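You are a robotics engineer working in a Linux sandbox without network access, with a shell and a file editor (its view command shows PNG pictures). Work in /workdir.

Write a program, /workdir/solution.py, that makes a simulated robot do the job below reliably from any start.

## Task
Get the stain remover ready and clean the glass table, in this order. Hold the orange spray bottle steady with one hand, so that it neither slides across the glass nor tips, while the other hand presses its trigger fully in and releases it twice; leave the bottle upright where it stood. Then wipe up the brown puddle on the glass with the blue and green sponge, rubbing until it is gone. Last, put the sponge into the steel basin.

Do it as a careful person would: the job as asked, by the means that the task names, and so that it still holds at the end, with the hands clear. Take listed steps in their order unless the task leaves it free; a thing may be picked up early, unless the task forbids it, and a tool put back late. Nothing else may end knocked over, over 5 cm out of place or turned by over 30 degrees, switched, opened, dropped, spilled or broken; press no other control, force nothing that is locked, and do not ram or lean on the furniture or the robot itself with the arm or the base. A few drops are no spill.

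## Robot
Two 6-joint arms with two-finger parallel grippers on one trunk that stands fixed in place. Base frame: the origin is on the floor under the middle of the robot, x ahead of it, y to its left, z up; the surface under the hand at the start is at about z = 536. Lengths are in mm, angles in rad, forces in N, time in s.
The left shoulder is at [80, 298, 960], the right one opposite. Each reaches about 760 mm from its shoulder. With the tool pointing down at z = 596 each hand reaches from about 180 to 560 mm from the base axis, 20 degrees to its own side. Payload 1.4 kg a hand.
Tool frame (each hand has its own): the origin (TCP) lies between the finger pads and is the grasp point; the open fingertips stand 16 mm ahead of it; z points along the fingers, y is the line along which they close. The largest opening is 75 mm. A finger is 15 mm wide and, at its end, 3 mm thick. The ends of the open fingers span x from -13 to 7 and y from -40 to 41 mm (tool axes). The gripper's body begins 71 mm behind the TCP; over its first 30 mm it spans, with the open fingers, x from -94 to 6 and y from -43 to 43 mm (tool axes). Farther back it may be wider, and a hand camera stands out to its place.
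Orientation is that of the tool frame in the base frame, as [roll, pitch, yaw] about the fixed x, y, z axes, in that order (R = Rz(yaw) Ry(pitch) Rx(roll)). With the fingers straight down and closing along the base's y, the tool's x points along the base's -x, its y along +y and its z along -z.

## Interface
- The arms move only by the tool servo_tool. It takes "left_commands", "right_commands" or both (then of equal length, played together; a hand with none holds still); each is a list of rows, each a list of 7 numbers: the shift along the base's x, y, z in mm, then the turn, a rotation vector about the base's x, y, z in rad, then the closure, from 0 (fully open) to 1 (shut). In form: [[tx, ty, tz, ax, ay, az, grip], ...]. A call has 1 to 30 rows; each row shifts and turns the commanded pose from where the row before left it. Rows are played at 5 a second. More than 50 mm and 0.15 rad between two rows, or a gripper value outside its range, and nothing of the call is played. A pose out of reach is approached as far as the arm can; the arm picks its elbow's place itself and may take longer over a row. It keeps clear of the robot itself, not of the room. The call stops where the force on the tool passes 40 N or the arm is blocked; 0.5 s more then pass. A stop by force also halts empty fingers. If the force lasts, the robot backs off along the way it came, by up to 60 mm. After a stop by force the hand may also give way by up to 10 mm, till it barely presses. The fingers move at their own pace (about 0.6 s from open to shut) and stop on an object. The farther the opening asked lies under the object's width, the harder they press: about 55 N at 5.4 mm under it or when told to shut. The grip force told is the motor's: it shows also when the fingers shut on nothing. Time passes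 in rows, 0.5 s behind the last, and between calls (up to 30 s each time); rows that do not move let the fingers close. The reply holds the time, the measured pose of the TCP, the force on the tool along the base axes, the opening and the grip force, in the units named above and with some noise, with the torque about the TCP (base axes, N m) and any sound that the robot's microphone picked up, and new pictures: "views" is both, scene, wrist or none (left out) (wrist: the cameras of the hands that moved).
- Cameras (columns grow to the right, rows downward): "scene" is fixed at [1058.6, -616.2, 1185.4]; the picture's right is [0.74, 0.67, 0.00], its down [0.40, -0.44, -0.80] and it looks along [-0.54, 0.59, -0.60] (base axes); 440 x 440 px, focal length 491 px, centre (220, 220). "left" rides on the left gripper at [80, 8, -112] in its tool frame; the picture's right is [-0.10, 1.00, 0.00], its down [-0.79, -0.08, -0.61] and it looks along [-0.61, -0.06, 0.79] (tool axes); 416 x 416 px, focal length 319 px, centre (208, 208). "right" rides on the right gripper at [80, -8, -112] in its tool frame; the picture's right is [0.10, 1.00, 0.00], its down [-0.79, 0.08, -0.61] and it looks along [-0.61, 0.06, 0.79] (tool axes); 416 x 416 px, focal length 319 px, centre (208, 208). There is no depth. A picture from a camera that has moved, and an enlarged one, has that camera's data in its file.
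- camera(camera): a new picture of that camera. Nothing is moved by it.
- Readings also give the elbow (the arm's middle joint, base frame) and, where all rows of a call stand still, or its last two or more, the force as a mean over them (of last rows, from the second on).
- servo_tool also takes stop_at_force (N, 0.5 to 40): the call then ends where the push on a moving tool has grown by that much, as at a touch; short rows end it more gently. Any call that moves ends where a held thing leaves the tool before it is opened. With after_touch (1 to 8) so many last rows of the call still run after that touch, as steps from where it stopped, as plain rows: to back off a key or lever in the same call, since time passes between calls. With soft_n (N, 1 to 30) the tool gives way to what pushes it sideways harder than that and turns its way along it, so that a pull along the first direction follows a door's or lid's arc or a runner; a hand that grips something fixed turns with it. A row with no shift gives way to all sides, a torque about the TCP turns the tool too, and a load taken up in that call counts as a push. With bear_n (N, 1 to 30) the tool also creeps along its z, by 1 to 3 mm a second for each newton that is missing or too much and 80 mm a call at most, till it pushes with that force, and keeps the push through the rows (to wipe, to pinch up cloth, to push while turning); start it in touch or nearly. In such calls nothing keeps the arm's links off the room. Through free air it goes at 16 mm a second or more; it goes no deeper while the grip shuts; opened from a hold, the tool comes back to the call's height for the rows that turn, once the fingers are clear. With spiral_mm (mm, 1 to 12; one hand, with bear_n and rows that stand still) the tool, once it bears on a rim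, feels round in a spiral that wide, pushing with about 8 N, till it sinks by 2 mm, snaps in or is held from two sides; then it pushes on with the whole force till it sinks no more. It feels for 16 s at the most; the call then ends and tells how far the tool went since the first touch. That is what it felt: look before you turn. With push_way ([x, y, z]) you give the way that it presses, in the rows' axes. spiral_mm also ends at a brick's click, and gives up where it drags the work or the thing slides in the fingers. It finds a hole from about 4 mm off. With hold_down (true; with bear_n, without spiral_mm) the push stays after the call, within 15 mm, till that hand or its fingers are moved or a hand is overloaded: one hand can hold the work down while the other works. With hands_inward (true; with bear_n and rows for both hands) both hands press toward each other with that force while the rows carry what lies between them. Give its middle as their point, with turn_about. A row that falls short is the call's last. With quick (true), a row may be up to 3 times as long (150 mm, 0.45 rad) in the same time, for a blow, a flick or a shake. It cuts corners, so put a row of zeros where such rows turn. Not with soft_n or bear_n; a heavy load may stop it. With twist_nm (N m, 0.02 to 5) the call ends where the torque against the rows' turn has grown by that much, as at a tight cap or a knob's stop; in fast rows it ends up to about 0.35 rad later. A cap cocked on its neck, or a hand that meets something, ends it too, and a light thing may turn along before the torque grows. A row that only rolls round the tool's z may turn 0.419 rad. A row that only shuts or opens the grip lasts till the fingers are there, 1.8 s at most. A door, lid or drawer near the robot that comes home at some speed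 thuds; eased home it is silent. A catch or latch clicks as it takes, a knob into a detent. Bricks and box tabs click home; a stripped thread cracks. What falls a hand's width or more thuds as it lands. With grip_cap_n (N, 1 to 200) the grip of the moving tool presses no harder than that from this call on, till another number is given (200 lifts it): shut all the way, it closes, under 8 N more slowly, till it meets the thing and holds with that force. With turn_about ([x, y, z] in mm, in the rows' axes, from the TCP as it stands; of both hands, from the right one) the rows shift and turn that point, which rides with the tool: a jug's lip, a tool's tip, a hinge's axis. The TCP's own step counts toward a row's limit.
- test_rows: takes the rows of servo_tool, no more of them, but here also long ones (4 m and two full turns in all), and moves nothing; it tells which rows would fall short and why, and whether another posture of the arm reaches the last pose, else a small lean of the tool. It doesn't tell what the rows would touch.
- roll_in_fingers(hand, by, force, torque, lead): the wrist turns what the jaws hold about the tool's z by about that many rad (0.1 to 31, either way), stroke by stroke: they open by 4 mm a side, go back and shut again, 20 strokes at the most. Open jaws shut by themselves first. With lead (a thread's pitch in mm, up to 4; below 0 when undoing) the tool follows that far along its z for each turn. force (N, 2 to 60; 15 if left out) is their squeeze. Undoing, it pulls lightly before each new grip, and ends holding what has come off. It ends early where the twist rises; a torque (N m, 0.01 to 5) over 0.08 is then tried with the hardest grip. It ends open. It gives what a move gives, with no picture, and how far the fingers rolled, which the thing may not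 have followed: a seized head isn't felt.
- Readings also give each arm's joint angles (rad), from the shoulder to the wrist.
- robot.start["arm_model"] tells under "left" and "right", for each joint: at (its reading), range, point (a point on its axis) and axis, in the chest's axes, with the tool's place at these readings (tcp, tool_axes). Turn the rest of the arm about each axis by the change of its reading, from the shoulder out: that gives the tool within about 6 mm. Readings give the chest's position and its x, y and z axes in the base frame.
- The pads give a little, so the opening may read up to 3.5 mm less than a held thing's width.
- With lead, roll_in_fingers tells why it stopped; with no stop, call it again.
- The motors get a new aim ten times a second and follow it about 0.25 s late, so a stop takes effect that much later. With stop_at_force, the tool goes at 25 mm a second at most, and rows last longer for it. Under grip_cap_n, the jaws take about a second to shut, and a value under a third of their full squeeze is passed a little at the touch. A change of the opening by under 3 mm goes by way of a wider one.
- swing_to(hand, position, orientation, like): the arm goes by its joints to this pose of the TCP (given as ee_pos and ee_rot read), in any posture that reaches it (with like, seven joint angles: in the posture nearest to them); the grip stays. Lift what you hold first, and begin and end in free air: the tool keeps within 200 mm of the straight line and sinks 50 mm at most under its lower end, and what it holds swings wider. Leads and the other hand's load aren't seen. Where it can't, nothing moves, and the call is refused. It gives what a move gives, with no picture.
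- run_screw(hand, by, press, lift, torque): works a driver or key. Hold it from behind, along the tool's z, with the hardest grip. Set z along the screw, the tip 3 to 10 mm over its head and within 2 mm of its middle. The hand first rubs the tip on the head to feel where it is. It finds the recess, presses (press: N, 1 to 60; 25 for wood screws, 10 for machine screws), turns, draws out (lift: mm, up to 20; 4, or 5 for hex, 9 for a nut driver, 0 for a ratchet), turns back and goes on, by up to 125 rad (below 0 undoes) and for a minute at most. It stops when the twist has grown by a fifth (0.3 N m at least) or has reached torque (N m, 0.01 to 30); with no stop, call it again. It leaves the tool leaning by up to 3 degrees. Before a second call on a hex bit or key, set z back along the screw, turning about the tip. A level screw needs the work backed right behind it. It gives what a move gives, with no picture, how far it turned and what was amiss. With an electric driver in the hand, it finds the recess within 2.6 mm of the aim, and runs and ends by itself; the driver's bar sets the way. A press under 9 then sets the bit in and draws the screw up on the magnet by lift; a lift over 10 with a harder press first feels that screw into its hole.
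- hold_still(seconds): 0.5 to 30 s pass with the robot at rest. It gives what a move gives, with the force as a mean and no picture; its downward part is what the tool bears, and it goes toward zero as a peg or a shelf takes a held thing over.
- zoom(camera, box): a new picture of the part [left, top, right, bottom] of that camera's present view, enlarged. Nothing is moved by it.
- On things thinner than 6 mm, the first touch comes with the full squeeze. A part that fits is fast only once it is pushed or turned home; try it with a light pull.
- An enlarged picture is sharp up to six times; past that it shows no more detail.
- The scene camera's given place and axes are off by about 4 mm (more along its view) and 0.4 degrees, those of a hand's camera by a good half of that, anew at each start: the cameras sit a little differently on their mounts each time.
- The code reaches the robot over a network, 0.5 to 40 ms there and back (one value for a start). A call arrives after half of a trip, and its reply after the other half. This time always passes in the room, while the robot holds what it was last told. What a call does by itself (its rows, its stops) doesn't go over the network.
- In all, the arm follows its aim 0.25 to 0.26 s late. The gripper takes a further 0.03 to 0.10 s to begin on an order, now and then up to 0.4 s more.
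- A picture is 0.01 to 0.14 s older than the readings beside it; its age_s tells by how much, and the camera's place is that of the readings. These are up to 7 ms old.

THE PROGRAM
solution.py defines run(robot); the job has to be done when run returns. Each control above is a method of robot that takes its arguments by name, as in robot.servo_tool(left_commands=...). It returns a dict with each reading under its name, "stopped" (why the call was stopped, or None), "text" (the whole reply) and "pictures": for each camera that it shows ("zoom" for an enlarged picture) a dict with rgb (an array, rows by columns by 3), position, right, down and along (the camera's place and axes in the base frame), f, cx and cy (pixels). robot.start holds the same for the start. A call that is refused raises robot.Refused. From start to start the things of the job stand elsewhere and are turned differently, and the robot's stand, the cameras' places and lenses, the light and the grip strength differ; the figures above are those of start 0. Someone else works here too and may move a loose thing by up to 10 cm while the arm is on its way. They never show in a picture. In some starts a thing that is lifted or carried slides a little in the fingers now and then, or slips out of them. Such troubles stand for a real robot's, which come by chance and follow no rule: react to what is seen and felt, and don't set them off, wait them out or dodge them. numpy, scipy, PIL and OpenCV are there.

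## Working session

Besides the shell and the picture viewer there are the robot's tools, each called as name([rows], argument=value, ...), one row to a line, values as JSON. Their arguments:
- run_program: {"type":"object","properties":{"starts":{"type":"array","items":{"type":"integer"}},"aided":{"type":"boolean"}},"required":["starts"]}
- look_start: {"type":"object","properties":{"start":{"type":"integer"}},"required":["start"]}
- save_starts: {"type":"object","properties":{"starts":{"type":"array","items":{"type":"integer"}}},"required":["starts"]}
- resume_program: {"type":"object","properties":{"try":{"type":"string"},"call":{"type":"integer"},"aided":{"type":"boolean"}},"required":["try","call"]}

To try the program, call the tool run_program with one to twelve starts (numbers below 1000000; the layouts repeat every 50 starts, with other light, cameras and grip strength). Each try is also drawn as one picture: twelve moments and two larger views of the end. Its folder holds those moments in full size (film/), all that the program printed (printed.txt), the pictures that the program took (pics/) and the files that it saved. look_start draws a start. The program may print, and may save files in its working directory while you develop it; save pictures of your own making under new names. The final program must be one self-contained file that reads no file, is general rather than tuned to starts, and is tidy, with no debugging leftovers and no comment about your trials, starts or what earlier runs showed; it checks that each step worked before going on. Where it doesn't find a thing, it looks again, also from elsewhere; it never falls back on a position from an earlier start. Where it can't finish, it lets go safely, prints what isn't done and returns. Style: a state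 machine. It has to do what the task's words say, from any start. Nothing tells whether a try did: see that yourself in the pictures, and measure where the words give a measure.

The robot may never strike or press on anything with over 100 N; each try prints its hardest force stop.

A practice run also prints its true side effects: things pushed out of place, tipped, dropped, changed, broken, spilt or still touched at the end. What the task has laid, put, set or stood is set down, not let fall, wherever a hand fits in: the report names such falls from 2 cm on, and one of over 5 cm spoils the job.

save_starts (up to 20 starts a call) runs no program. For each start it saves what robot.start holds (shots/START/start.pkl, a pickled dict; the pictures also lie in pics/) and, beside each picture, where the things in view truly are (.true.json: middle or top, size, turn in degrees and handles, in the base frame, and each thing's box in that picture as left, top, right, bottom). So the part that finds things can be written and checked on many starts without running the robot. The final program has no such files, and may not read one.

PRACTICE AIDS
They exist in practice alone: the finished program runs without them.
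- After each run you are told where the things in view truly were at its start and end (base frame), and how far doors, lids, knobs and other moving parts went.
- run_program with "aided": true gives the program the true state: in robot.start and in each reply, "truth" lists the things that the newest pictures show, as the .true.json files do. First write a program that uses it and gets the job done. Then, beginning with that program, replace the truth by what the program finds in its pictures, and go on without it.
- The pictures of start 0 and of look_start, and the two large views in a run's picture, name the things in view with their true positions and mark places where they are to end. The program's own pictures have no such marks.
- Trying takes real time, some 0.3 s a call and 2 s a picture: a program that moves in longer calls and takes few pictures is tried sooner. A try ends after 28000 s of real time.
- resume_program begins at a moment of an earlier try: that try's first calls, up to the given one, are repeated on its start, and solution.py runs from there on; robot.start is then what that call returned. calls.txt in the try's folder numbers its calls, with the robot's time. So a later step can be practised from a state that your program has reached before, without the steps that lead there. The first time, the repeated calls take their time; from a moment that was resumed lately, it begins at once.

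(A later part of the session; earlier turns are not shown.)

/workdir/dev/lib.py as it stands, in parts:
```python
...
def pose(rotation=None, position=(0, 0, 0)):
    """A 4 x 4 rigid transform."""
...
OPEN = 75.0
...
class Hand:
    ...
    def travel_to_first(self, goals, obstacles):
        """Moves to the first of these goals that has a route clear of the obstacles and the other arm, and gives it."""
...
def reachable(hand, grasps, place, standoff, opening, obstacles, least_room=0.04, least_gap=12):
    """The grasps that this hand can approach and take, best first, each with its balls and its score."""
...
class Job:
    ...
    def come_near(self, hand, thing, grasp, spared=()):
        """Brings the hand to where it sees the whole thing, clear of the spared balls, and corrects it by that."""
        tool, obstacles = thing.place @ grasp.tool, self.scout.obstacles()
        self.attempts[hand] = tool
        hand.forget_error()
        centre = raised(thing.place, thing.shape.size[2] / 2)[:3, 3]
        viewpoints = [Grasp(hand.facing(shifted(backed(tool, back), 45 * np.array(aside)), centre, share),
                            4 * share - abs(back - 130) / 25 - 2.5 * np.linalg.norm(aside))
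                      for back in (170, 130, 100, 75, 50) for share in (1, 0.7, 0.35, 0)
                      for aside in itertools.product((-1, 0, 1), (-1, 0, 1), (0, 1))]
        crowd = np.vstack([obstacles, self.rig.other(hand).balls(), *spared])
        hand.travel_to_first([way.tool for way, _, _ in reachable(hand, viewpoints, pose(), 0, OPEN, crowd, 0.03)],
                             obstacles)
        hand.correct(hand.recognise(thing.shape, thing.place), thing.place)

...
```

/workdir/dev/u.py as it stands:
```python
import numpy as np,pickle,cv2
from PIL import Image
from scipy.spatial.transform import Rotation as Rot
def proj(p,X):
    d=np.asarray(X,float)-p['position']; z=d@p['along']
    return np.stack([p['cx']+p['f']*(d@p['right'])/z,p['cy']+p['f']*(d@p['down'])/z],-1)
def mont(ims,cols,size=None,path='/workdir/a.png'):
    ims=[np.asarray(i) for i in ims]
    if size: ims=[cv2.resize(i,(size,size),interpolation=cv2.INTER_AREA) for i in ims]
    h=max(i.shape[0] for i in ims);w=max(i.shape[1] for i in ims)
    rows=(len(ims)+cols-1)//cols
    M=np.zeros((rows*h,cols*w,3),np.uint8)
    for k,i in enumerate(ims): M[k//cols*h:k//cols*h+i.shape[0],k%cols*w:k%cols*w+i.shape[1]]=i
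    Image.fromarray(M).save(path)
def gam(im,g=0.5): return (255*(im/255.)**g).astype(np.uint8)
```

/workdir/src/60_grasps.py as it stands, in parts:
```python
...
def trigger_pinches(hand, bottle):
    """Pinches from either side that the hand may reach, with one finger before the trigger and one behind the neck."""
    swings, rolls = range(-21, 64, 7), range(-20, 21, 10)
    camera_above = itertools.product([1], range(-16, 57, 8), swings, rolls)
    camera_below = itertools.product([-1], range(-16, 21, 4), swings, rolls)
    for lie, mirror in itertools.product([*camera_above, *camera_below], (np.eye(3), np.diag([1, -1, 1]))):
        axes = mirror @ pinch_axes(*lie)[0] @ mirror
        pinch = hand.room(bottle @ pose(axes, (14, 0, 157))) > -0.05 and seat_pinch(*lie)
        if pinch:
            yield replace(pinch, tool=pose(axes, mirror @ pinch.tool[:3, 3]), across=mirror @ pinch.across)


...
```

```bash
cd /workdir; cat src/30_vision* src/40_finding*
```

```text
# --------------------------------------------------------------------------- pictures

class Camera:
    """A pinhole camera; its place has the picture's right, its down and the line of sight as axes."""

    def __init__(self, picture):
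        axes = np.array([picture["right"], picture["down"], picture["along"]], float).T
        self.place = pose(axes, picture["position"])
        self.focal = picture["f"]
        self.centre = np.array([picture["cx"], picture["cy"]], float)
        self.size = np.array(np.shape(picture["rgb"])[1::-1])

    @property
    def origin(self):
        return self.place[:3, 3]

    @property
    def axes(self):
        return self.place[:3, :3].T

    def depth(self, points):
        return (np.asarray(points, float) - self.origin) @ self.axes[2]

    def project(self, points):
        local = (np.asarray(points, float) - self.origin) @ self.axes.T
        return self.centre + self.focal * local[..., :2] / np.maximum(local[..., 2:], 1.0)

    def ray(self, pixel):
        return np.append((pixel - self.centre) / self.focal, 1.0) @ self.axes

    def on_level(self, point, height):
        """Where the line of sight through this point meets the height."""
        ray = point - self.origin
        return self.origin + ray * (height - self.origin[2]) / ray[2]

    def would_show(self, points, balls):
        pixels = self.project(points)
        return ((pixels > 12) & (pixels < self.size - 12)).all(1) & unblocked(self.origin, points, balls)


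class View(Camera):
    """One picture with its camera, fixed or on a hand; `seen` is zero where something known hides the room."""

    def __init__(self, picture, fixed=False):
        super().__init__(picture)
        self.fixed = fixed
        self.colour = cv2.GaussianBlur(np.asarray(picture["rgb"], np.float32), (0, 0), 0.8)
        self.seen = np.ones(self.colour.shape[:2], np.float32)
        red, green, blue = cv2.split(self.colour)
        self.tints = {
            "orange": ramp(excess(red, green), 0.10, 0.22),
            "blue-green": ramp(excess(np.maximum(green, blue), red), 0.09, 0.20),
            "dark": 4 * ramp(-np.log(red + green + blue + 30), -7.0, -3.4),
        }

    def shows(self, points):
        return (self.sample(self.seen, self.project(points)) > 0.99) & (self.depth(points) > 20)

    def sample(self, image, pixels):
        """The image at these pixels (any array of pairs); zero outside it."""
        flat = (np.asarray(pixels).reshape(-1, 2) - 0.5).astype(np.float32)
        count, width = len(flat), 1024
        grid = np.resize(flat, (count // width + 1, width, 2))
        values = cv2.remap(image, grid, None, cv2.INTER_LINEAR).reshape(-1, *image.shape[2:])
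        return values[:count].reshape(np.shape(pixels)[:-1] + image.shape[2:])

    def hull(self, points):
        pixels = self.project(points)
        index = cv2.convexHull(pixels.astype(np.float32), returnPoints=False)[:, 0]
        return index, pixels[index]

    def paint(self, canvas, points, value):
        """Fills the points' hull on a canvas of the picture's size, or one with an even border round that."""
        border = (len(canvas) - len(self.seen)) / 2
        corners = np.clip(self.hull(points)[1] + border - 0.5, -20000, 20000)
        cv2.fillConvexPoly(canvas, np.round(corners * 16).astype(np.int32), value, cv2.LINE_8, 4)

    def hide(self, place, solids, margin):
        """Marks what these convex solids cover, and a margin (rad) around it, as not seen."""
        hidden = np.zeros(self.seen.shape, np.uint8)
        for corners in solids:
            if self.depth(apply(place, corners)).min() > 5:
                self.paint(hidden, apply(place, corners), 1)
        self.seen[grown(hidden, margin * self.focal) > 0] = 0

    def hide_balls(self, balls):
        for *centre, radius in balls:
            depth = self.depth(centre)
            if depth > radius + 5:
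                pixel = np.round(self.project(centre)).astype(int)
                cv2.circle(self.seen, tuple(map(int, pixel)), int(self.focal * (radius + 4) / depth), 0, -1)


def grown(mask, radius):
    return cv2.dilate(mask, disc(radius))


def disc(radius):
    return cv2.getStructuringElement(cv2.MORPH_ELLIPSE, (2 * int(radius) + 1,) * 2)


def excess(first, second):
    return (first - second) / (first + second + 12)


def ramp(values, low, high):
    return np.clip((values - low) / (high - low), 0, 1).astype(np.float32)


def hand_solids(opening):
    """Convex pieces of the fingers and the palm, in the tool frame."""
    levels = [(16, -5, 0, 3), (-20, -35, 2, 8), (-40, -55, 3, 17), (-58, -94, 4, 27), (-72, -94, 4, 27)]
    solids = [np.array([(x, s * (opening / 2 + y), z) for z, far, inner, outer in pair
                        for x in (far, 7) for y in (inner, outer)], float)
              for pair in itertools.pairwise(levels) for s in (-1, 1)]
    return solids + [np.array(list(itertools.product((-94, 7), (-66, 66), (-64, -92))), float)]


# --------------------------------------------------------------------------- shapes and their fit

def ring(z, a, b, power=2.0, count=32):
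    steps = np.linspace(0, 2 * np.pi, count, endpoint=False)
    cos, sin = np.cos(steps), np.sin(steps)
    return np.column_stack([a * np.sign(cos) * np.abs(cos) ** (2 / power),
                            b * np.sign(sin) * np.abs(sin) ** (2 / power), np.full(count, float(z))])


def tube(radius, low, high):
    return np.vstack([ring(low, radius, radius, count=24), ring(high, radius, radius, count=24)])


def slab(profile, half_width):
    return np.array([(x, y, z) for x, z in profile for y in (-half_width, half_width)], float)


def rounded_slab(profile, half_width, radius):
    profile = np.array(profile, float)
    edges = np.roll(profile, -1, 0) - profile
    after = np.column_stack([-edges[:, 1], edges[:, 0]]) / np.linalg.norm(edges, axis=1)[:, None]
    after *= np.sign((profile.mean(0) - profile[0]) @ after[0])
    before = np.roll(after, 1, 0)
    inward = (after + before) / (1 + (after * before).sum(1))[:, None]
    return np.vstack([slab(profile + a * radius * inward, half_width - b * radius)
                      for a, b in ((0, 1), (0.3, 0.3), (1, 0))])


@dataclass
class Shape:
    """A thing as convex parts (tinted or not, corners), standing on its origin.

    `girths` are (half width surely inside, half width surely outside, height) and `period` is the turn after
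    which it looks the same. The first `lower` parts lie behind the untinted ones when it is seen from above.
    """

    parts: list
    tint: str
    middle: tuple
    balls: np.ndarray = None
    girths: tuple = ()
    period: float = 2 * np.pi
    lower: int = 0

    @property
    def solids(self):
        return [corners for _, corners in self.parts]

    @property
    def size(self):
        return np.ptp(np.vstack(self.solids), axis=0)


def bottle_shape():
    """The spray bottle, with its nozzle toward +x."""
    body = np.vstack([ring(0, 39, 24.4, 2.6), ring(3.5, 40.8, 25.9, 2.6), ring(74, 40.8, 25.9, 2.6),
                      ring(83.5, 39.5, 23, 2.7), ring(126.5, 17.5, 16.6, 2.3), ring(136.3, 13.5, 13.5)])
    orange = [body, tube(13.5, 135, 163), tube(16.4, 161.7, 179.5), tube(11.2, 179, 195),
              slab([(44, 206), (57.5, 206), (57.5, 220.6), (44, 220.6)], 7.4),
              slab([(30, 202), (39.4, 202), (46.6, 174.5), (39.7, 174.5)], 6.1),
              slab([(38.5, 155), (43.6, 155), (46.6, 174.5), (39.7, 174.5)], 6.1)]
    crown = [(-19.7, 188.7), (-32, 213.1), (-23.7, 220.1)]
    head = [rounded_slab(crown + [(43.5, 223.7), (43.5, 202.4), (14.2, 192.8)], 12, 2.6),
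            rounded_slab([(-19.7, 188.7), (-33.8, 178.4), (-40.1, 183.6)] + crown[1:], 12, 2.6)]
    balls = [(x, 0, z, 29) for x in (-15, 15) for z in (18, 45, 72)]
    balls += [(0, 0, 102, 29), (0, 0, 135, 17), (0, 0, 168, 18), (42, 0, 165, 11), (38, 0, 190, 12),
              (-30, 0, 192, 16), (-18, 0, 208, 18), (5, 0, 208, 19), (28, 0, 211, 18), (48, 0, 213, 13)]
    return Shape([(True, part) for part in orange] + [(False, part) for part in head],
                 "orange", (0, 0, 150), np.array(balls, float),
                 girths=((18, 55, 10), (18, 55, 50), (16, 52, 80), (12, 45, 100), (8, 36, 120), (6, 30, 145)), lower=3)


def block(length, width, height):
    """The sponge, lying on a face of this length and width."""
    corner = np.linspace(0, np.pi / 2, 5)
    solid = np.array([(a * (length / 2 - 7 + radius * np.cos(t)), b * (width / 2 - 7 + radius * np.sin(t)), z)
                      for z, radius in ((0, 6), (2, 7), (height - 2, 7), (height, 6))
                      for a in (-1, 1) for b in (-1, 1) for t in corner])
    balls = list(itertools.product(*(np.linspace(15 - size / 2, size / 2 - 15, round(size / 30)) + shift
                                     for size, shift in ((length, 0), (width, 0), (height, height / 2))), [19]))
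    return Shape([(True, solid)], "blue-green", (0, 0, height / 2), np.array(balls, float),
                 girths=tuple((width / 3, 66, z) for z in (0, height / 2, height)), period=np.pi)


def fingers_shape(opening):
    """The ends of both fingers, in the tool frame."""
    levels = [(14.9, -3.1, 6, 0, 2.1), (13, -6.9, 7, 0, 2.3), (-8, -25.1, 7, 0.6, 5.8), (-28, -42, 7, 2, 12.1)]
    return Shape([(True, np.array([(x, s * (opening / 2 + y), z) for z, far, near, inner, outer in pair
                                   for x in (far, near) for y in (inner, outer)], float))
                  for pair in itertools.pairwise(levels) for s in (-1, 1)], "dark", (0, 0, 0))


BOTTLE = bottle_shape()
SPONGES = [block(94, 63.5, 32), block(94, 34, 62)]
BASIN_RADIUS, BASIN_HEIGHT, BASIN_FLOOR = 120.0, 77.0, 3.0
BASIN = Shape([(False, np.vstack([ring(0, 88, 88), ring(BASIN_HEIGHT, 125, 125)]))], "dark", (0, 0, BASIN_HEIGHT),
              np.array([(*point, 9) for z, radius in ((BASIN_HEIGHT - 6, 116), (48, 106), (22, 94))
                        for point in ring(z, radius, radius, count=36)]))


@dataclass
class Thing:
    shape: Shape
    place: np.ndarray

    @property
    def middle(self):
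        return apply(self.place, self.shape.middle)

    @property
    def balls(self):
        return placed(self.place, self.shape.balls)


def silhouette(view, place, parts):
    mask = np.zeros(view.seen.shape, np.uint8)
    for _, corners in parts:
        view.paint(mask, apply(place, corners), 1)
    return mask.astype(np.float32)


def tinted_area(shape, view, place, border=0):
    """Where the shape's tint shows, with nearer parts painted over farther ones."""
    mask = np.zeros(np.add(view.seen.shape, 2 * border), np.uint8)
    for tint, corners in sorted(shape.parts, key=lambda part: -view.depth(apply(place, part[1].mean(0)))):
        view.paint(mask, apply(place, corners), int(tint))
    return mask.astype(np.float32)


def cover(shape, view, place):
    """How well the tinted parts and the tint close to them cover each other, from 0 to 1."""
    mask = tinted_area(shape, view, place)
    grow = 2 * int(15 * view.focal / max(view.depth(place[:3, 3]), 50)) + 1
    near = cv2.dilate(mask, np.ones((grow, grow), np.uint8)) * view.seen
    tint = view.tints[shape.tint]
    whole = np.maximum(tint, mask) * near + 0.3 * mask * (1 - view.seen)
    return float((tint * mask * near).sum() / whole.sum().clip(1))


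def outline(shape, view, place, spacing=4.0):
    """Points of the shape (own frame) on its visible outline, their normals in the picture, and their kind.

    The kind is 1 where the tint lies inside, -1 where it lies outside and 0 for an edge without it.
    """
    points, normals, tinted = [], [], []
    for tint, corners in shape.parts:
        index, pixels = view.hull(apply(place, corners))
        edges = np.roll(pixels, -1, 0) - pixels
        lengths = np.linalg.norm(edges, axis=1) + 1e-9
        marks = np.concatenate([[0], np.cumsum(lengths)])
        along = np.arange(spacing / 2, marks[-1], max(spacing, marks[-1] / 400))
        k = np.searchsorted(marks, along, "right") - 1
        share = ((along - marks[k]) / lengths[k])[:, None]
        points.append(corners[index[k]] * (1 - share) + corners[np.roll(index, -1)[k]] * share)
        normals.append(np.column_stack([edges[k, 1], -edges[k, 0]]) / lengths[k, None])
        tinted.append(np.full(len(k), tint))
    points, normals, tinted = np.vstack(points), np.vstack(normals), np.concatenate(tinted)
    probes = view.project(apply(place, points))[:, None] + np.array([-4, 2.5, 5])[:, None] * normals[:, None]

    def beside(parts):
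        return view.sample(silhouette(view, place, parts), probes[:, 1:])

    keep, kinds = beside(shape.parts).max(1) < 0.3, tinted.astype(int)
    lower, upper = shape.parts[:shape.lower], shape.parts[shape.lower:]
    if lower and apply(np.linalg.inv(place), view.origin)[2] > points[:, 2].max():
        over = ~tinted & (beside(lower).min(1) > 0.7) & (beside(upper).max(1) < 0.3)
        keep, kinds[over] = keep | over, -1
    keep &= view.sample(view.seen, probes).min(1) > 0.99
    return points[keep], normals[keep], kinds[keep]


def find_edges(view, tint, pixels, normals, kinds, reach):
    """How far along each normal the picture's edge lies, and how sure that is."""
    steps = np.arange(-reach - 2, reach + 2.1, 0.5)
    line = pixels[:, None] + steps[None, :, None] * normals[:, None]
    tone, colour = view.sample(view.tints[tint], line), view.sample(view.colour, line)
    seen = view.sample(view.seen, line) > 0.99
    contrast = np.linalg.norm(colour[:, 2:-6] - colour[:, 6:-2], axis=2) / 60
    drop = np.clip(kinds[:, None] * (tone[:, :-8] - tone[:, 8:]), 0, 1) * np.sqrt(contrast)
    strength = np.where(kinds[:, None] != 0, drop, contrast) * (seen[:, :-8] & seen[:, 8:])
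    strength *= np.exp(-0.5 * (steps[4:-4] / reach) ** 2)
    best = strength.max(1)
    return steps[4:-4][strength.argmax(1)], np.clip(2 * best, 0, 1) * (best > 0.08)


def fit_shape(shape, view, guess, spread, reaches=(20, 14, 10, 7, 5, 4, 3, 3)):
    """Moves the guess till the shape's outline lies on the picture's edges.

    `spread` tells how far the guess may be off: three shifts (mm) and three turns (rad).
    Gives the place and a score up to 1 for how well outline and tint were found there.
    """
    pivot = apply(guess, shape.middle)
    state = np.zeros(6)

    def moved(change):
        rotation = turn(change[3:])
        return pose(rotation, pivot + change[:3] - rotation @ pivot) @ guess

    found = 0.0
    for reach in reaches:
        place = moved(state * spread)
        points, normals, kinds = outline(shape, view, place)
        tinted = kinds != 0
        if tinted.sum() < 15:
            return guess, 0.0
        pixels = view.project(apply(place, points))
        offsets, weights = find_edges(view, shape.tint, pixels, normals, kinds, reach)
        found = float(np.mean(((np.abs(offsets) < 2) & (weights > 0))[tinted]))
        weights = weights * np.where(tinted, 1.0, 0.7 * (reach <= 10))
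        targets, scale = pixels + offsets[:, None] * normals, max(1.0, reach / 4)

        def misfit(trial):
            error = ((view.project(apply(moved(trial * spread), points)) - targets) * normals).sum(1) / scale
            return np.concatenate([0.5 * weights * error / (1 + error ** 2) ** 0.4, trial])

        state = least_squares(misfit, state, max_nfev=8).x
    place = moved(state * spread)
    return place, (found + cover(shape, view, place)) / 2 if shape.girths else found


def slide_onto(shape, view, guess, reach):
    """The guess swung about the camera, by up to `reach` pixels, onto the shape's tint."""
    border = 2 * int(reach / 2)
    mask = tinted_area(shape, view, guess, border)
    pattern = mask - 0.6 * cv2.dilate(mask, np.ones((25, 25), np.uint8)) * (1 - mask)
    image = (view.tints[shape.tint] - 0.25) * view.seen
    halved = (cv2.resize(a, None, fx=0.5, fy=0.5, interpolation=cv2.INTER_AREA) for a in (pattern, image))
    offset = border - 2 * np.array(cv2.minMaxLoc(cv2.matchTemplate(*halved, cv2.TM_CCORR))[3])
    pixel = np.clip(view.project(apply(guess, shape.middle)), 0, view.size)
    return swung(guess, view.origin, view.ray(pixel), view.ray(pixel + offset))


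# --------------------------------------------------------------------------- finding things

AREA = np.array([[150.0, -560.0], [900.0, 600.0]])


def level_grid(height, step):
    """Points over the work area, as rows along y and columns along x."""
    xs, ys = np.meshgrid(*(np.arange(low, high, step) for low, high in AREA.T))
    return np.dstack([xs, ys, np.full(xs.shape, height)])


def peaks(scores, points, count, apart):
    """The best points that lie at least so far apart, with their scores."""
    scores, points = scores.ravel().copy(), points.reshape(-1, 3)
    for _ in range(count):
        best = scores.argmax()
        yield points[best], float(scores[best])
        scores[np.linalg.norm(points - points[best], axis=1) < apart] = -np.inf


def likely_spots(shape, view):
    """Places on the table where a patch of the shape's tint and size stands out."""
    grid = level_grid(TABLE_Z, 8.0)
    sideways = np.cross(grid - view.origin, UP)
    sideways /= np.linalg.norm(sideways, axis=2, keepdims=True) + 1e-9

    def tint(marks):
        points = np.stack([grid + side * sideways + height * UP for side, height in marks])
        return view.sample(view.tints[shape.tint] * view.seen, view.project(points)).mean(0)

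    inside = [(side * near, height) for near, _, height in shape.girths for side in (-1, 0, 1)]
    outside = [(side * far, height) for _, far, height in shape.girths for side in (-1, 1)]
    return [spot for spot, score in peaks(tint(inside) - tint(outside), grid, 3, 70) if score > 0.25]


def fit_on_table(shape, view, spot):
    """The shape as it best stands near the spot, and how well it fits there."""
    def stood(place, yaw):
        return standing(*view.on_level(apply(place, shape.middle), TABLE_Z + shape.middle[2])[:2], yaw)

    reach = 35 * view.focal / view.depth(spot)
    guesses = sorted((stood(slide_onto(shape, view, standing(*spot[:2], yaw), reach), yaw)
                      for yaw in np.arange(0, shape.period, np.pi / 8)), key=lambda guess: -cover(shape, view, guess))
    spread = np.array([12, 12, 4, 0.005, 0.005, 0.3] if view.fixed else [12, 12, 11, 0.07, 0.07, 0.3])
    fits = [fit_shape(shape, view, guess, spread, (14, 10, 7, 5, 4, 3)) for guess in guesses[:len(guesses) // 3 + 1]]
    place, score = max(fits, key=last)
    return Thing(shape, stood(place, heading(place)) if view.fixed else levelled(place, view.origin)), score


def find_rim(view):
    """The basin, and how well the part of its rim that is in view shows."""
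    step = 2.0
    grid = level_grid(TABLE_Z + BASIN_HEIGHT, step)
    image = np.log(view.sample(view.colour.mean(2), view.project(grid)) + 12)
    seen = cv2.erode(view.shows(grid).astype(np.float32), disc(2))
    slope = (cv2.Sobel(image, cv2.CV_32F, 1, 0) + 1j * cv2.Sobel(image, cv2.CV_32F, 0, 1)) / 8
    edges = seen * slope ** 2 / (np.abs(slope) ** 2 + 0.012 ** 2)
    span = np.arange(-BASIN_RADIUS - 12, BASIN_RADIUS + 12.1, step)
    offsets = span[None, :] + 1j * span[:, None]
    band = np.exp(-0.5 * ((np.abs(offsets) - BASIN_RADIUS) / 2.5) ** 2)
    radial = band * np.exp(2j * np.angle(offsets))

    def along_rim(values, weights):
        return cv2.filter2D(values.astype(np.float32), -1, (weights / band.sum()).astype(np.float32),
                            borderType=cv2.BORDER_CONSTANT)

    scores = along_rim(edges.real, radial.real) + along_rim(edges.imag, radial.imag)
    middle, score = next(peaks(scores / np.maximum(along_rim(seen, band), 0.5), grid, 1, 0))
    return Thing(BASIN, standing(*middle[:2], 0)), score


def shows_sponge_in(basin, view):
    """Whether a good part of the sponge shows within the basin's rim."""
    inside = np.zeros(view.seen.shape, np.uint8)
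    view.paint(inside, apply(basin.place, ring(BASIN_HEIGHT, BASIN_RADIUS - 10, BASIN_RADIUS - 10)), 1)
    pixel = view.depth(basin.place[:3, 3]) / view.focal
    return ((view.tints["blue-green"] > 0.8) * view.seen * inside).sum() * pixel ** 2 > 1200


class Stains:
    """A map of the table's level, put together from several views: what has been seen, and how brown it is."""

    CELL, FAINT, STRONG = 2.0, 0.2, 0.36
    GRID = level_grid(TABLE_Z, CELL)

    def __init__(self):
        self.seen = np.zeros(self.GRID.shape[:2], bool)
        self.tone = np.zeros(self.seen.shape)

    def add(self, view):
        rays = self.GRID - view.origin
        seen = self.widened(view.shows(self.GRID) & (-rays[..., 2] > 0.4 * np.linalg.norm(rays, axis=2)), -2)
        red, _, blue = cv2.split(view.sample(view.colour, view.project(self.GRID)))
        tone = cv2.GaussianBlur(np.log((red + 8) / (blue + 8)), (0, 0), 0.7)
        glass = seen & (np.abs(tone) < 0.25)
        if glass.any():
            fresh = seen & ~self.widened(self.seen, -6)
            self.tone[fresh] = np.maximum(self.tone, tone - np.median(tone[glass]))[fresh]
            self.seen |= seen

    def widened(self, cells, by):
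        change = cv2.dilate if by > 0 else cv2.erode
        return change(cells.astype(np.uint8), disc(abs(by) / self.CELL)) > 0

    def patches(self, cells, least_area):
        count, labels, stats, _ = cv2.connectedComponentsWithStats(cells.astype(np.uint8))
        return [labels == k for k in range(1, count) if stats[k, cv2.CC_STAT_AREA] * self.CELL ** 2 >= least_area]

    def puddle(self):
        """The thickest compact brown patch with clean glass around it (or None), and whether it is a whole puddle."""
        def thickness(patch):
            return cv2.distanceTransform(patch.astype(np.uint8), cv2.DIST_L2, 3).max() * self.CELL

        def stands_alone(patch):
            around = self.tone[self.widened(patch, 24) & ~self.widened(patch, 8) & self.seen]
            return np.ptp(self.GRID[patch], axis=0).max() < 180 and (around > 0.15).sum() < 0.15 * around.size

        def is_whole(patch):
            return thickness(patch) > 25 and self.seen[self.widened(patch, 4) & ~patch].mean() > 0.85

        filled = self.widened(self.widened(self.tone > self.STRONG, 4), -4)
        patch = max(filter(stands_alone, self.patches(filled, 200)), key=thickness, default=None)
        return patch, patch is not None and is_whole(patch)

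    def remains(self, region):
        """The points of the clearly brown patches that lie mostly in the region."""
        patches = [patch for patch in self.patches((self.tone > self.FAINT) & self.widened(region, 70), 8)
                   if region[patch].mean() > 0.6 and self.tone[patch].max() > self.STRONG]
        return self.GRID[np.any([np.zeros_like(region), *patches], axis=0)]
```

```bash
cd /workdir; cat dev/troute.py dev/tpump.py dev/common.py; ls runs | tail -20; cat runs/026_start22/log.txt | cut -c1-220 | tail -70
```

```text
from tpump import *
np.set_printoptions(precision=2)
Hand.can_follow=lambda s,p:True
def put(h,P): h.rig.reading[h.name+'_ee_pos']=P[:3,3];h.rig.reading[h.name+'_ee_rot']=Rotation.from_matrix(P[:3,:3]).as_euler('xyz')
LOG=[]
def follow(s,path,*a,**k): put(s,s.arm.tool(path[-1]));LOG.append(f"{s.name[0]}{len(path)}")
Hand.follow=follow
Hand.recognise=lambda s,shape,guess,*a,**k:(LOG.append(f"see{np.linalg.norm((np.linalg.inv(guess)@s.tool)[:3,3]-(0,0,180)):.0f}") if k.get('roughly',True) else 0,guess)[1]
Hand.rest=lambda s:None
def sj(s,o,force=None): s.rig.reading[s.name+'_opening']=max(o,24);s.rig.reading[s.name+'_grip_force']=30
Hand.set_jaws=sj
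def parked(i):
    rig,T=load(i);j=Job(rig.robot);j.scout.bottle,j.scout.basin,j.scout.sponge=T['bottle'],T['basin'],T['sponge']
    for h in j.rig.hands: put(h,pointing_down((330,330*h.arm.side,900)))
    return j,T
def show(tag,j):
    B=j.scout.bottle.place;t=time.time();LOG.clear();row=f"{tag} {B[:2,3].round()} {round(np.degrees(heading(B)))}"
    try:
        j.hold();j.reach_trigger();g=gaps(j.holder.balls(),j.presser.balls()).min();row+=f" {j.holder.name[0]} {desc(j.pinch)[0]} gap{g:.0f} room{j.holder.room(j.holder.tool):.2f} {j.presser.room(j.presser.tool):.2f}"
        j.release()
        if any(distance(h.tool,pointing_down((330,330*h.arm.side,900)))>30 for h in j.rig.hands): row+=' NOT PARKED'
    except Setback as s: row+=f' FAIL {s}'
    print(row,f"t{time.time()-t:.0f}",' '.join(l for l in LOG if l[0]=='s' or int(l[1:])>8),flush=True)
if __name__=='__main__':
  for i in eval(sys.argv[1]): show(i,parked(i)[0])
from common import *
import lib,sys,os
def desc(p):
    a=p.across*(1,-np.sign(p.tool[1,2]),1);z=p.tool[:3,2]*(1,-np.sign(p.tool[1,2]),1)
    M=np.column_stack([a,-z,np.cross(a,-z)]);r,sl,sw=Rotation.from_matrix(M).as_euler('yxz',degrees=True);r,sw=-r,-sw
    m=-45/(p.merit+abs(r)/12+max(0,abs(sw)-15)/5+abs(sl)/30)
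    return f"({np.sign(p.tool[2,0]):+.0f},{sl:3.0f},{sw:3.0f},{r:3.0f}) m{m:4.1f}",m
def one(tag,rig,B,obs):
    t=time.time()
    pl=plan_pumping(rig,B,obs)
    row=f"{tag} {B[:2,3]} {np.degrees(heading(B)):4.0f}"
    if not pl: print(row,'NONE');return
    ho,h,pr,p=pl[0]
    qa,ra=ho.arm.solve(B@h.tool);qb,rb=pr.arm.solve(B@p.tool)
    g=gaps(ho.arm.balls(qa,24),pr.arm.balls(qb)).min()
    ok=[x.arm.nearest(backed(B@y.tool,55)) is not None for x,y in((ho,h),(pr,p))]
    print(row,f"hold {ho.name[0]} pitch{np.degrees(np.arctan2(h.tool[0,2],-h.tool[2,2])):4.0f} x{h.tool[0,3]:4.0f} room{ra:.2f}/{ho.room(backed(B@h.tool,50)):.2f} | {desc(p)[0]} room{rb:.2f}/{pr.room(backed(B@p.tool,45)):.2f} gap{g:.0f} obs{clearances(pr.arm.balls(qb),obs).min():.0f} n{len(pl)} t{time.time()-t:.1f}",'' if all(ok) else ok,flush=True)
if __name__=='__main__':
  for i in range(30):
    rig,T=load(i);one(f'{i:2d}',rig,T['bottle'].place,np.vstack([T['basin'].balls,T['sponge'].balls]))
from lib import *
from u import *
import pickle,json,time
np.set_printoptions(suppress=True,precision=0,linewidth=200)
class Rb: pass
def fakezoom(p,pt,half):
    v=View(p);c=v.project(pt);r=half*v.focal/v.depth(pt);k=220/r
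    M=np.array([[k,0,220-k*(c[0]-.5)-.5],[0,k,220-k*(c[1]-.5)-.5]]);q=dict(p);q['rgb']=cv2.warpAffine(p['rgb'],M,(440,440),flags=cv2.INTER_CUBIC)
    q['f']=p['f']*k;q['cx']=220+k*(p['cx']-c[0]);q['cy']=220+k*(p['cy']-c[1]);return q
def truth_things(T):
    T={t['name']:t for t in T};o={}
    if 'small spray bottle' in T:
        b=T['small spray bottle'];B=standing(*b['centre'][:2],np.radians(b['yaw']+180));o['bottle']=Thing(BOTTLE,shifted(B,-8.3*B[:3,0]))
    if 'sponge' in T:
        k=np.array(T['sponge']['corners']);e=max((k[1]-k[0],k[2]-k[1]),key=lambda e:np.linalg.norm(e[:2]));o['sponge']=Thing(SPONGES[0],standing(*T['sponge']['centre'][:2],np.arctan2(e[1],e[0])))
    if 'steel basin' in T: o['basin']=Thing(BASIN,standing(*T['steel basin']['centre'][:2],0))
    return o
def load(i):
    s=pickle.load(open(f'/workdir/shots/{i}/start.pkl','rb'));rb=Rb();rb.start=s;rig=Rig(rb)
    T=[]
    for c in('left','right','scene'): T+=json.load(open(f'/workdir/shots/{i}/pics/000_{c}.true.json'))['things']
    return rig,truth_things(T)
def pic(path):
    j=json.load(open(path[:-4]+'.json'));j['rgb']=np.array(Image.open(path).convert('RGB'));return j
def draw(rgb,v,shape,places):
    im=gam(np.asarray(rgb),.75).copy()
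    for P,c in zip(places,((0,255,255),(255,0,255),(255,255,0))):
        for u in v.project(apply(P,outline(shape,v,P,3)[0])): cv2.circle(im,tuple(np.floor(u).astype(int).tolist()),0,c,-1)
    return im
019_start4
019_start5
020_start1
021_start2
021_start5
022_start2
023_start2
023_start5
023_start7
024_start2
025_start1
025_start20
025_start25
025_start5
026_start1
026_start18
026_start22
026_start24
026_start27
026_start5
     [38] see right orange [0.97] c0.94 d[-0.3  0.  -0.6] r[-0.2  0.5  0.1] rel[ 17.  -18.8 143.1] sh[  9.6 -20.7 -16.2] tw[-5.4  2.6  2.2]
     [40] see right orange [0.97] c0.94 d[ 0.9 -0.7 -0.3] r[-0.3 -0.1 -0.2] rel[  9.3   0.8 139.4] sh[  9.6 -20.7 -16.2] tw[-5.4  2.6  2.2]
     miss [ 0.4  0.6 -0.3] [ 0.2 -0.  -0. ]
       ~41 right rows3 B[562.0, 96.0, 648.0] 57.0 0 trig-0.0 open66.9 0.1 L[562.5, 93.6, 755.7] [0.0, -0.1, -0.3] R[546.7, 105.9, 690.9] [0.4, 1.4, 0.0]
    B[562.0, 96.0, 648.0] 57.0 0
[41] t=55 pump
       ~42 right rows7 B[564.0, 98.0, 648.0] 56.0 0 trig20.0 open45.5 41.0 L[563.3, 94.0, 755.8] [0.3, 0.4, 0.5] R[548.9, 114.9, 690.3] [-5.5, -7.6, 4.2]
     trigger 45.5 41.0 60.5 48.6 20.0 [564.0, 98.0, 648.0]
       ~43 right rows7 B[566.0, 99.0, 648.0] 57.0 0 trig-0.0 open67.1 0.1 L[564.2, 94.4, 755.7] [0.7, 0.0, 0.0] R[546.1, 103.8, 688.0] [4.4, 5.1, -5.8]
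     trigger 67.1 0.1 60.5 48.6 -0.0 [566.0, 99.0, 648.0]
    B[566.0, 99.0, 648.0] 57.0 0
[43] t=59 pump
       ~44 right rows7 B[566.0, 97.0, 648.0] 56.0 0 trig20.0 open37.5 41.8 L[565.0, 93.5, 756.1] [3.2, -1.4, 0.0] R[545.3, 114.6, 685.8] [-6.2, -7.6, 3.7]
     trigger 37.5 41.8 60.5 48.6 20.0 [566.0, 97.0, 648.0]
       ~45 right rows7 B[571.0, 99.0, 649.0] 57.0 1 trig-0.0 open66.4 0.0 L[568.0, 95.4, 756.0] [2.0, -0.6, 0.4] R[546.1, 105.4, 691.3] [4.2, 4.7, -5.1]
     trigger 66.4 0.0 60.5 48.6 -0.0 [571.0, 99.0, 649.0]
    B[571.0, 99.0, 649.0] 57.0 1
Setback while working the trigger: the trigger did not go fully in
[55] t=82 survey
     [57] fit orange 224 scene [573.3 102.9] 0.87
     [58] rim [ 528. -286.] 0.73
     [59] rim [ 528. -286.] 0.74
     [61] fit blue-green 32 scene [768.9  90.9] 0.51
     [61] fit blue-green 62 scene [782.2  70.6] 0.49
     [62] fit blue-green 32 scene [449.7 247.9] 0.99
     [62] fit blue-green 62 scene [455.9 213.8] 0.60
    bottle [573.3 102.9] err[-4.2 -2.1] 0d basin [ 528. -286.] err[-7. -7.] 0d sponge [449.7 247.9] err[-5.3 -4.1] 0d B[573.0, 98.0, 648.0] 57.0 0
[62] t=82 hold
     [65] see left orange [0.8, 0.8] c0.66 d[ 4.4  0.5 -1.6] r[ 0.2 -0.6  0.8] rel[  42.  -114.4  145.4] sh[0. 0. 0.] tw[0. 0. 0.]
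     [68] see right orange [0.88, 0.88] c0.86 d[ 8.6 12.2 15.4] r[ 2.5 -2.9 -3.2] rel[136.5  10.8 230.6] sh[0. 0. 0.] tw[0. 0. 0.]
     home right [  8.8   0.  212.8] z [-0.77, -0.0, -0.64]  room0.48 gap48
     [71] see right orange [0.9, 0.92] c0.85 d[-4.5  2.6  7.5] r[0.2 1.7 0.7] rel[ 53.2   2.  237.4] sh[  2.1 -12.8  -6.5] tw[-2.5  2.9  3.2]
       ~72 right rows2 B[573.0, 98.0, 648.0] 57.0 0 trig-0.0 open74.8 0.0 L[458.1, 128.2, 678.4] [0.4, 0.5, 3.0] R[549.4, 84.3, 788.5] [-8.8, -6.6, 3.0]
     [73] see right orange [0.93] c0.88 d[-0.6  0.2  0.4] r[ 0.1  0.1 -0.1] rel[ 39.    1.4 237.8] sh[  2.1 -12.8  -6.5] tw[-2.5  2.9  3.2]
       ~74 right rows5 B[573.0, 98.0, 648.0] 57.0 0 trig-0.0 open74.8 0.0 L[458.0, 128.2, 678.4] [1.2, -0.9, 1.3] R[562.8, 111.8, 762.8] [-7.4, -5.8, 2.8]
       ~75 right rows1 B[573.0, 98.0, 648.0] 57.0 0 trig-0.0 open74.8 0.1 L[458.0, 128.2, 678.3] [1.5, -0.3, 1.6] R[565.4, 112.6, 767.9] [1.0, 0.0, 0.4]
       ~76 right rows1 B[573.0, 98.0, 648.0] 57.0 0 trig-0.0 open74.8 0.0 L[457.6, 128.2, 678.4] [0.2, 0.6, 2.1] R[563.0, 111.1, 763.3] [-7.8, -5.8, 3.3]
     [77] see right orange [0.9] c0.82 d[0.8 0.5 0.9] r[ 0.2 -0.2  0.1] rel[  9.3  -0.9 212. ] sh[  2.1 -12.8  -6.5] tw[-2.5  2.9  3.2]
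     miss [0.9 0.9 0.2] [-0.1  0.4 -0.1]
       ~78 right rows1 B[573.0, 98.0, 648.0] 57.0 0 trig-0.0 open74.8 0.1 L[457.6, 128.2, 678.4] [1.2, 0.7, 1.9] R[563.0, 110.9, 764.0] [-3.3, -2.5, -0.5]
       ~79 right rows7 B[573.0, 99.0, 648.0] 57.0 0 trig-0.0 open23.9 51.4 L[457.5, 128.2, 678.3] [0.4, -0.2, 2.4] R[563.4, 110.8, 764.2] [-1.0, -0.8, 0.0]
    bottle [573.3 102.9] err[-4.2 -3.1] 0d basin [ 528. -286.] err[-7. -7.] 0d sponge [449.7 247.9] err[-5.3 -4.1] 0d B[573.0, 99.0, 648.0] 57.0 0 holder right 23.9 51.4
[79] t=108 reach_trigger
     [80] see left orange [0.8, 0.8] c0.67 d[-0.9  0.4  0.3] r[-0.2 -0.2  0.2] rel[  42.1 -114.4  145.2] sh[-4.1  1.1  2.7] tw[-0.2  0.6 -0.8]
     home left [  9.8   1.4 139.6] z [-0.35, 0.92, -0.14] (-1,  8, 21,-10) m 7.4 room0.04 gap12
     [83] see left orange [0.97, 0.97] c0.94 d[ 1.3  2.8 -0.3] r[-0.2  0.7 -0.3] rel[ 32.4 -47.3 146.2] sh[-3.2  1.2  2.9] tw[-0.   0.8 -1. ]
       ~84 left rows2 B[573.0, 99.0, 648.0] 57.0 0 trig-0.0 open74.7 0.0 L[536.9, 103.1, 680.2] [-2.2, -0.9, 3.9] R[563.4, 110.8, 764.2] [-0.5, 0.5, -0.7]
       ~85 left rows1 B[573.0, 99.0, 648.0] 57.0 0 trig-0.0 open74.7 0.1 L[535.4, 103.8, 679.3] [0.9, -1.0, -1.0] R[563.4, 110.8, 764.2] [-0.6, 0.6, 0.7]
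     [86] see left orange [0.96] c0.94 d[-0.1 -0.4  0.4] r[-0.   0.4 -0. ] rel[ 23.3 -35.3 145.3] sh[-3.2  1.2  2.9] tw[-0.   0.8 -1. ]
       ~87 left rows3 B[573.0, 99.0, 648.0] 57.0 0 trig-0.0 open74.7 0.0 L[552.5, 99.2, 675.5] [-1.6, 0.7, 5.0] R[563.4, 110.8, 764.2] [-0.6, -0.8, 0.2]
     [88] see left orange [0.96] c0.94 d[ 0.7 -0.2  0.2] r[-0.   0.2 -0. ] rel[ 18.  -19.  141.4] sh[-3.2  1.2  2.9] tw[-0.   0.8 -1. ]
       ~89 left rows3 B[573.0, 99.0, 648.0] 57.0 0 trig-0.0 open74.7 0.1 L[574.1, 94.7, 673.6] [-1.6, -0.9, 1.3] R[563.4, 110.8, 764.2] [-1.3, -1.2, 0.7]
     [90] see left orange [0.96] c0.93 d[0.  0.  0.3] r[ 0.1  0.  -0.3] rel[  9.9   1.7 139.7] sh[-3.2  1.2  2.9] tw[-0.   0.8 -1. ]
     miss [-0.2 -0.2  0.2] [-0.6 -0.1  0.2]
       ~91 left rows3 B[573.0, 99.0, 648.0] 57.0 0 trig-0.0 open66.6 0.1 L[573.5, 94.9, 671.9] [-2.6, 0.7, 2.6] R[563.4, 110.8, 764.2] [-0.8, -0.3, -0.5]
    B[573.0, 99.0, 648.0] 57.0 0
[91] t=116 pump
       ~92 left rows7 B[571.0, 100.0, 648.0] 57.0 0 trig20.0 open44.4 40.6 L[574.6, 103.6, 672.6] [1.7, -2.6, -0.6] R[562.7, 111.6, 764.2] [-0.3, 0.7, -0.6]
     trigger 44.4 40.6 60.5 48.6 20.0 [571.0, 100.0, 648.0]
       ~93 left rows7 B[573.0, 99.0, 649.0] 57.0 0 trig-0.0 open66.6 0.0 L[572.0, 95.2, 670.3] [-0.5, 0.9, 1.3] R[563.4, 111.2, 764.1] [0.0, -0.4, -0.6]
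     trigger 66.6 0.0 60.5 48.6 -0.0 [573.0, 99.0, 649.0]
    B[573.0, 99.0, 649.0] 57.0 0
[93] t=121 release
       ~95 left rows3 B[573.0, 99.0, 649.0] 57.0 0 trig-0.0 open74.8 0.0 L[571.9, 95.6, 670.1] [0.3, -0.4, -0.2] R[563.4, 111.2, 764.1] [-0.3, -1.4, 0.4]
       ~96 left rows6 B[573.0, 99.0, 649.0] 57.0 0 trig-0.0 open74.8 0.0 L[516.9, 108.5, 675.4] [1.5, -1.0, -6.3] R[563.4, 111.2, 764.1] [-0.2, -0.9, 0.2]
       ~98 right rows3 B[573.0, 99.0, 648.0] 57.0 0 trig-0.0 open74.8 0.1 L[516.1, 108.4, 675.2] [0.1, -0.3, -3.0] R[563.5, 111.0, 764.2] [-3.5, -2.5, -0.7]
       ~99 right rows6 B[573.0, 99.0, 648.0] 57.0 0 trig-0.0 open74.8 0.0 L[516.1, 108.3, 675.3] [0.8, 0.1, -2.9] R[539.8, 75.9, 798.4] [4.5, 4.9, -1.5]
     [100] see right orange [0.94, 0.94] c0.89 d[ 3.3 -2.9  0.6] r[-0.3  0.2 -0.5] rel[ 51.5  -5.3 246.1] sh[  4.6 -15.5 -15.3] tw[-3.   1.3  2.5]
    bottle [573.3 102.9] err[-4.2 -3.1] 0d basin [ 528. -286.] err[-7. -7.] 0d sponge [449.7 247.9] err[-5.3 -4.1] 0d B[573.0, 99.0, 648.0] 57.0 0
Not done: the puddle is not gone; the sponge is not in the basin.
```

```bash
cd /workdir; cp -r src /tmp/src_026; grep -h "     trigger" runs/02[0-6]*/log.txt runs/019*/log.txt | awk '$3>5' ; sed -i 's/swings, rolls = range(-21, 64, 7)/swings, rolls = range(-21, 43, 7)/' src/60_grasps.py; cd dev; cat ../src/[0-9]* > lib.py; OMP_NUM_THREADS=1 python3 -W ignore tpump.py
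```

```text
     trigger 47.7 44.2 62.0 49.4 20.0 [596.0, 174.0, 649.0]
     trigger 44.4 37.3 62.0 49.4 20.0 [597.0, 174.0, 649.0]
     trigger 51.6 45.0 61.9 51.5 20.0 [649.0, 20.0, 649.0]
     trigger 51.3 44.9 61.9 51.5 20.0 [650.0, 19.0, 649.0]
     trigger 55.4 41.2 66.0 55.3 20.0 [433.0, -16.0, 649.0]
     trigger 55.5 41.9 66.0 55.3 20.0 [432.0, -16.0, 649.0]
     trigger 47.3 43.1 58.0 49.4 20.0 [443.0, -38.0, 649.0]
     trigger 47.2 42.0 58.0 49.4 20.0 [444.0, -38.0, 648.0]
     trigger 45.5 41.0 60.5 48.6 20.0 [564.0, 98.0, 648.0]
     trigger 37.5 41.8 60.5 48.6 20.0 [566.0, 97.0, 648.0]
     trigger 44.4 40.6 60.5 48.6 20.0 [571.0, 100.0, 648.0]
     trigger 43.2 38.9 56.2 45.6 20.0 [447.0, -119.0, 649.0]
     trigger 42.9 45.3 56.2 45.6 20.0 [445.0, -120.0, 649.0]
     trigger 33.4 32.0 41.5 37.1 15.8 [397.0, -104.0, 649.0]
     trigger 33.1 31.9 41.5 37.1 13.4 [397.0, -103.0, 649.0]
     trigger 46.4 44.3 60.4 48.6 20.0 [509.0, -33.0, 649.0]
     trigger 44.9 44.6 60.4 48.6 20.0 [510.0, -33.0, 649.0]
 0 [567. 165.]    3 hold r pitch  80 x -19 room0.28/0.51 | (+1, 24, -7, 10) m 7.5 room0.25/0.21 gap25 obs44 n419 t4.7 
 1 [428. -12.]  -45 hold r pitch -10 x   6 room0.49/0.42 | (+1, 32,-14, 20) m 6.7 room0.31/0.25 gap23 obs46 n2533 t5.3 
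 2 [594.  60.]   -4 hold r pitch  90 x -11 room0.40/0.27 | (+1, 24,-14, 20) m 6.4 room0.14/0.24 gap22 obs33 n406 t1.4 
 3 [471. -28.]  -11 hold r pitch  20 x  -8 room0.77/0.82 | (+1, 24, -0, 10) m 7.5 room0.31/0.30 gap21 obs47 n5028 t6.4 
 4 [542. -49.] -165 hold l pitch -50 x   9 room0.40/0.55 | (+1, 24,  7, 10) m 7.5 room0.26/0.17 gap20 obs43 n4539 t3.6 
 5 [513. -39.]  129 hold r pitch -30 x   8 room0.21/0.15 | (-1,  4, 21,-10) m 7.5 room0.24/0.15 gap19 obs40 n6211 t1.7 
 6 [565.   5.]  -87 hold r pitch -60 x   9 room0.27/0.30 | (-1,  0, 14,-10) m 7.2 room0.34/0.25 gap18 obs22 n4604 t1.7 
 7 [513. -54.]   55 hold r pitch  60 x -10 room0.84/0.84 | (-1,  8, 21,-10) m 7.4 room0.19/0.05 gap16 obs54 n3894 t0.7 
 8 [579.   6.]   10 hold r pitch  40 x  -9 room0.55/0.82 | (-1,  0,  7, -0) m 7.0 room0.16/0.07 gap22 obs18 n2584 t1.1 
 9 [602.  46.] -125 hold r pitch -50 x   9 room0.45/0.79 | (-1,  8, 21,-10) m 7.4 room0.24/0.08 gap12 obs52 n1415 t0.7 
10 [453.  27.]   42 hold r pitch  50 x -10 room1.01/0.85 | (-1,  8, 28,-10) m 6.8 room0.14/0.13 gap19 obs54 n2973 t1.1 
11 [496.  32.]  154 hold r pitch -40 x   8 room0.38/0.41 | (+1, 16, 14, -0) m 7.5 room0.16/0.10 gap28 obs38 n5254 t1.7 
12 [535.  32.]   69 hold r pitch  60 x -10 room0.82/0.77 | (-1,  8, 21,-10) m 7.4 room0.04/-0.12 gap16 obs54 n1685 t0.5 
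13 [532. -88.]  147 hold r pitch -20 x   7 room0.42/0.44 | (-1,  4, 28,-10) m 7.5 room0.24/0.16 gap20 obs29 n3320 t1.7 
14 [628. -32.]  105 hold l pitch -60 x   9 room0.15/0.39 | (-1,  0, 14,-10) m 7.2 room0.27/0.11 gap18 obs28 n1208 t1.7 
15 [369. -27.] -127 hold l pitch   0 x  -6 room0.43/0.43 | (+1, 32, 14,  0) m 7.5 room0.47/0.27 gap23 obs56 n7628 t1.6 
16 [592.  36.]  -84 hold l pitch  60 x -10 room0.39/0.46 | (-1,  4, 14, -0) m 7.0 room0.22/0.04 gap20 obs47 n5095 t1.3 
17 [536.  -2.]   56 hold r pitch  60 x -10 room0.94/0.92 | (-1,  8, 21,-10) m 7.4 room0.19/0.06 gap16 obs54 n3321 t0.6 
18 [446. -31.] -102 hold r pitch   0 x   5 room0.36/0.30 | (+1, 32, 35, -0) m 7.5 room0.26/0.41 gap24 obs56 n2538 t1.1 
19 [ 479. -123.] -142 hold r pitch -20 x   7 room1.20/1.10 | (-1,  8, 14, -0) m 5.6 room0.20/0.03 gap21 obs57 n3223 t0.6 
20 [593. 172.] -103 hold r pitch -80 x  42 room0.31/0.58 | (-1, 12,  0, 10) m 3.4 room0.09/-0.07 gap7 obs77 n13 t0.5 
21 [ 403. -117.]  -28 hold r pitch  10 x   4 room1.00/0.86 | (+1, 24, -7, 10) m 7.5 room0.22/0.31 gap22 obs41 n5560 t1.2 
22 [567. 103.] -123 hold l pitch -30 x   8 room0.05/0.00 | (-1,  8, 28,-10) m 6.8 room0.37/0.44 gap17 obs28 n1122 t1.1 
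23 [517.  41.]   90 hold l pitch -20 x   7 room0.32/0.33 | (-1,  4, 14, -0) m 7.0 room0.28/0.20 gap23 obs41 n4940 t1.1 
24 [ 450. -126.]   99 hold l pitch -30 x   8 room0.32/0.47 | (+1, 16, 42, 10) m 7.5 room0.16/0.16 gap19 obs65 n2007 t1.2 
25 [636.  35.]  -49 hold l pitch  90 x -27 room0.18/0.02 | (-1, 20,  7, -0) m 3.3 room0.52/0.74 gap10 obs13 n81 t0.8 
26 [470. 156.]  -51 hold l pitch  10 x   4 room0.91/0.79 | (-1,  8, 14, -0) m 5.6 room0.26/0.09 gap22 obs54 n6706 t0.8 
27 [400. -97.]  -68 hold r pitch  10 x -15 room0.79/0.64 | (+1, 48, -7, 10) m 5.7 room0.35/0.40 gap13 obs40 n98 t0.9 
28 [559. 188.]  126 hold l pitch -20 x   7 room0.59/0.65 | (-1,  4,  0, 10) m 5.0 room0.34/0.33 gap24 obs24 n1194 t0.5 
29 [587. -36.]  153 hold r pitch -50 x   9 room0.38/0.50 | (-1,  4, 28,-10) m 7.5 room0.23/0.15 gap18 obs23 n989 t1.0 grep: runs/019*/log.txt: No such file or directory
```

```bash
cd /workdir; python3 - <<'E'
import re
p='src/70_job.py';s=open(p).read()
s=s.replace("""        hand.travel_to_first([way.tool for way, _, _ in reachable(hand, viewpoints, pose(), 0, OPEN, crowd, 0.03)],
                             obstacles)
""","""        ways = reachable(hand, viewpoints, pose(), 0, OPEN, crowd, least_room=0.03, least_gap=4)
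        hand.travel_to_first([way.tool for way, _, _ in ways], obstacles)
""")
open(p,'w').write(s)
E
cd dev; cat ../src/[0-9]* > lib.py; OMP_NUM_THREADS=1 python3 -W ignore troute.py "[27,24,20,25]"
```

```text
27 [400. -97.] -68 r (+1, 48, -7, 10) m 5.7 gap13 room0.79 0.35 t12 l24 see43 r22 see73 see90 see43 see48 see90 r17 l24
24 [ 450. -126.] 99 l (+1, 16, 42, 10) m 7.5 gap19 room0.32 0.16 t10 r26 see87 l15 see146 see89 see87 see57 see89 l12 r25
20 [593. 172.] -103 r (-1, 12,  0, 10) m 3.4 gap7 room0.31 0.09 t2 l31 see133 r14 see158 r12 see106 see133 see66 see106 r23 l33
25 [636.  35.] -49 l (-1, 20,  7, -0) m 3.3 gap10 room0.18 0.52 t4 r20 see132 l24 see139 l10 see86 see132 see66 see86 r25 l33
```

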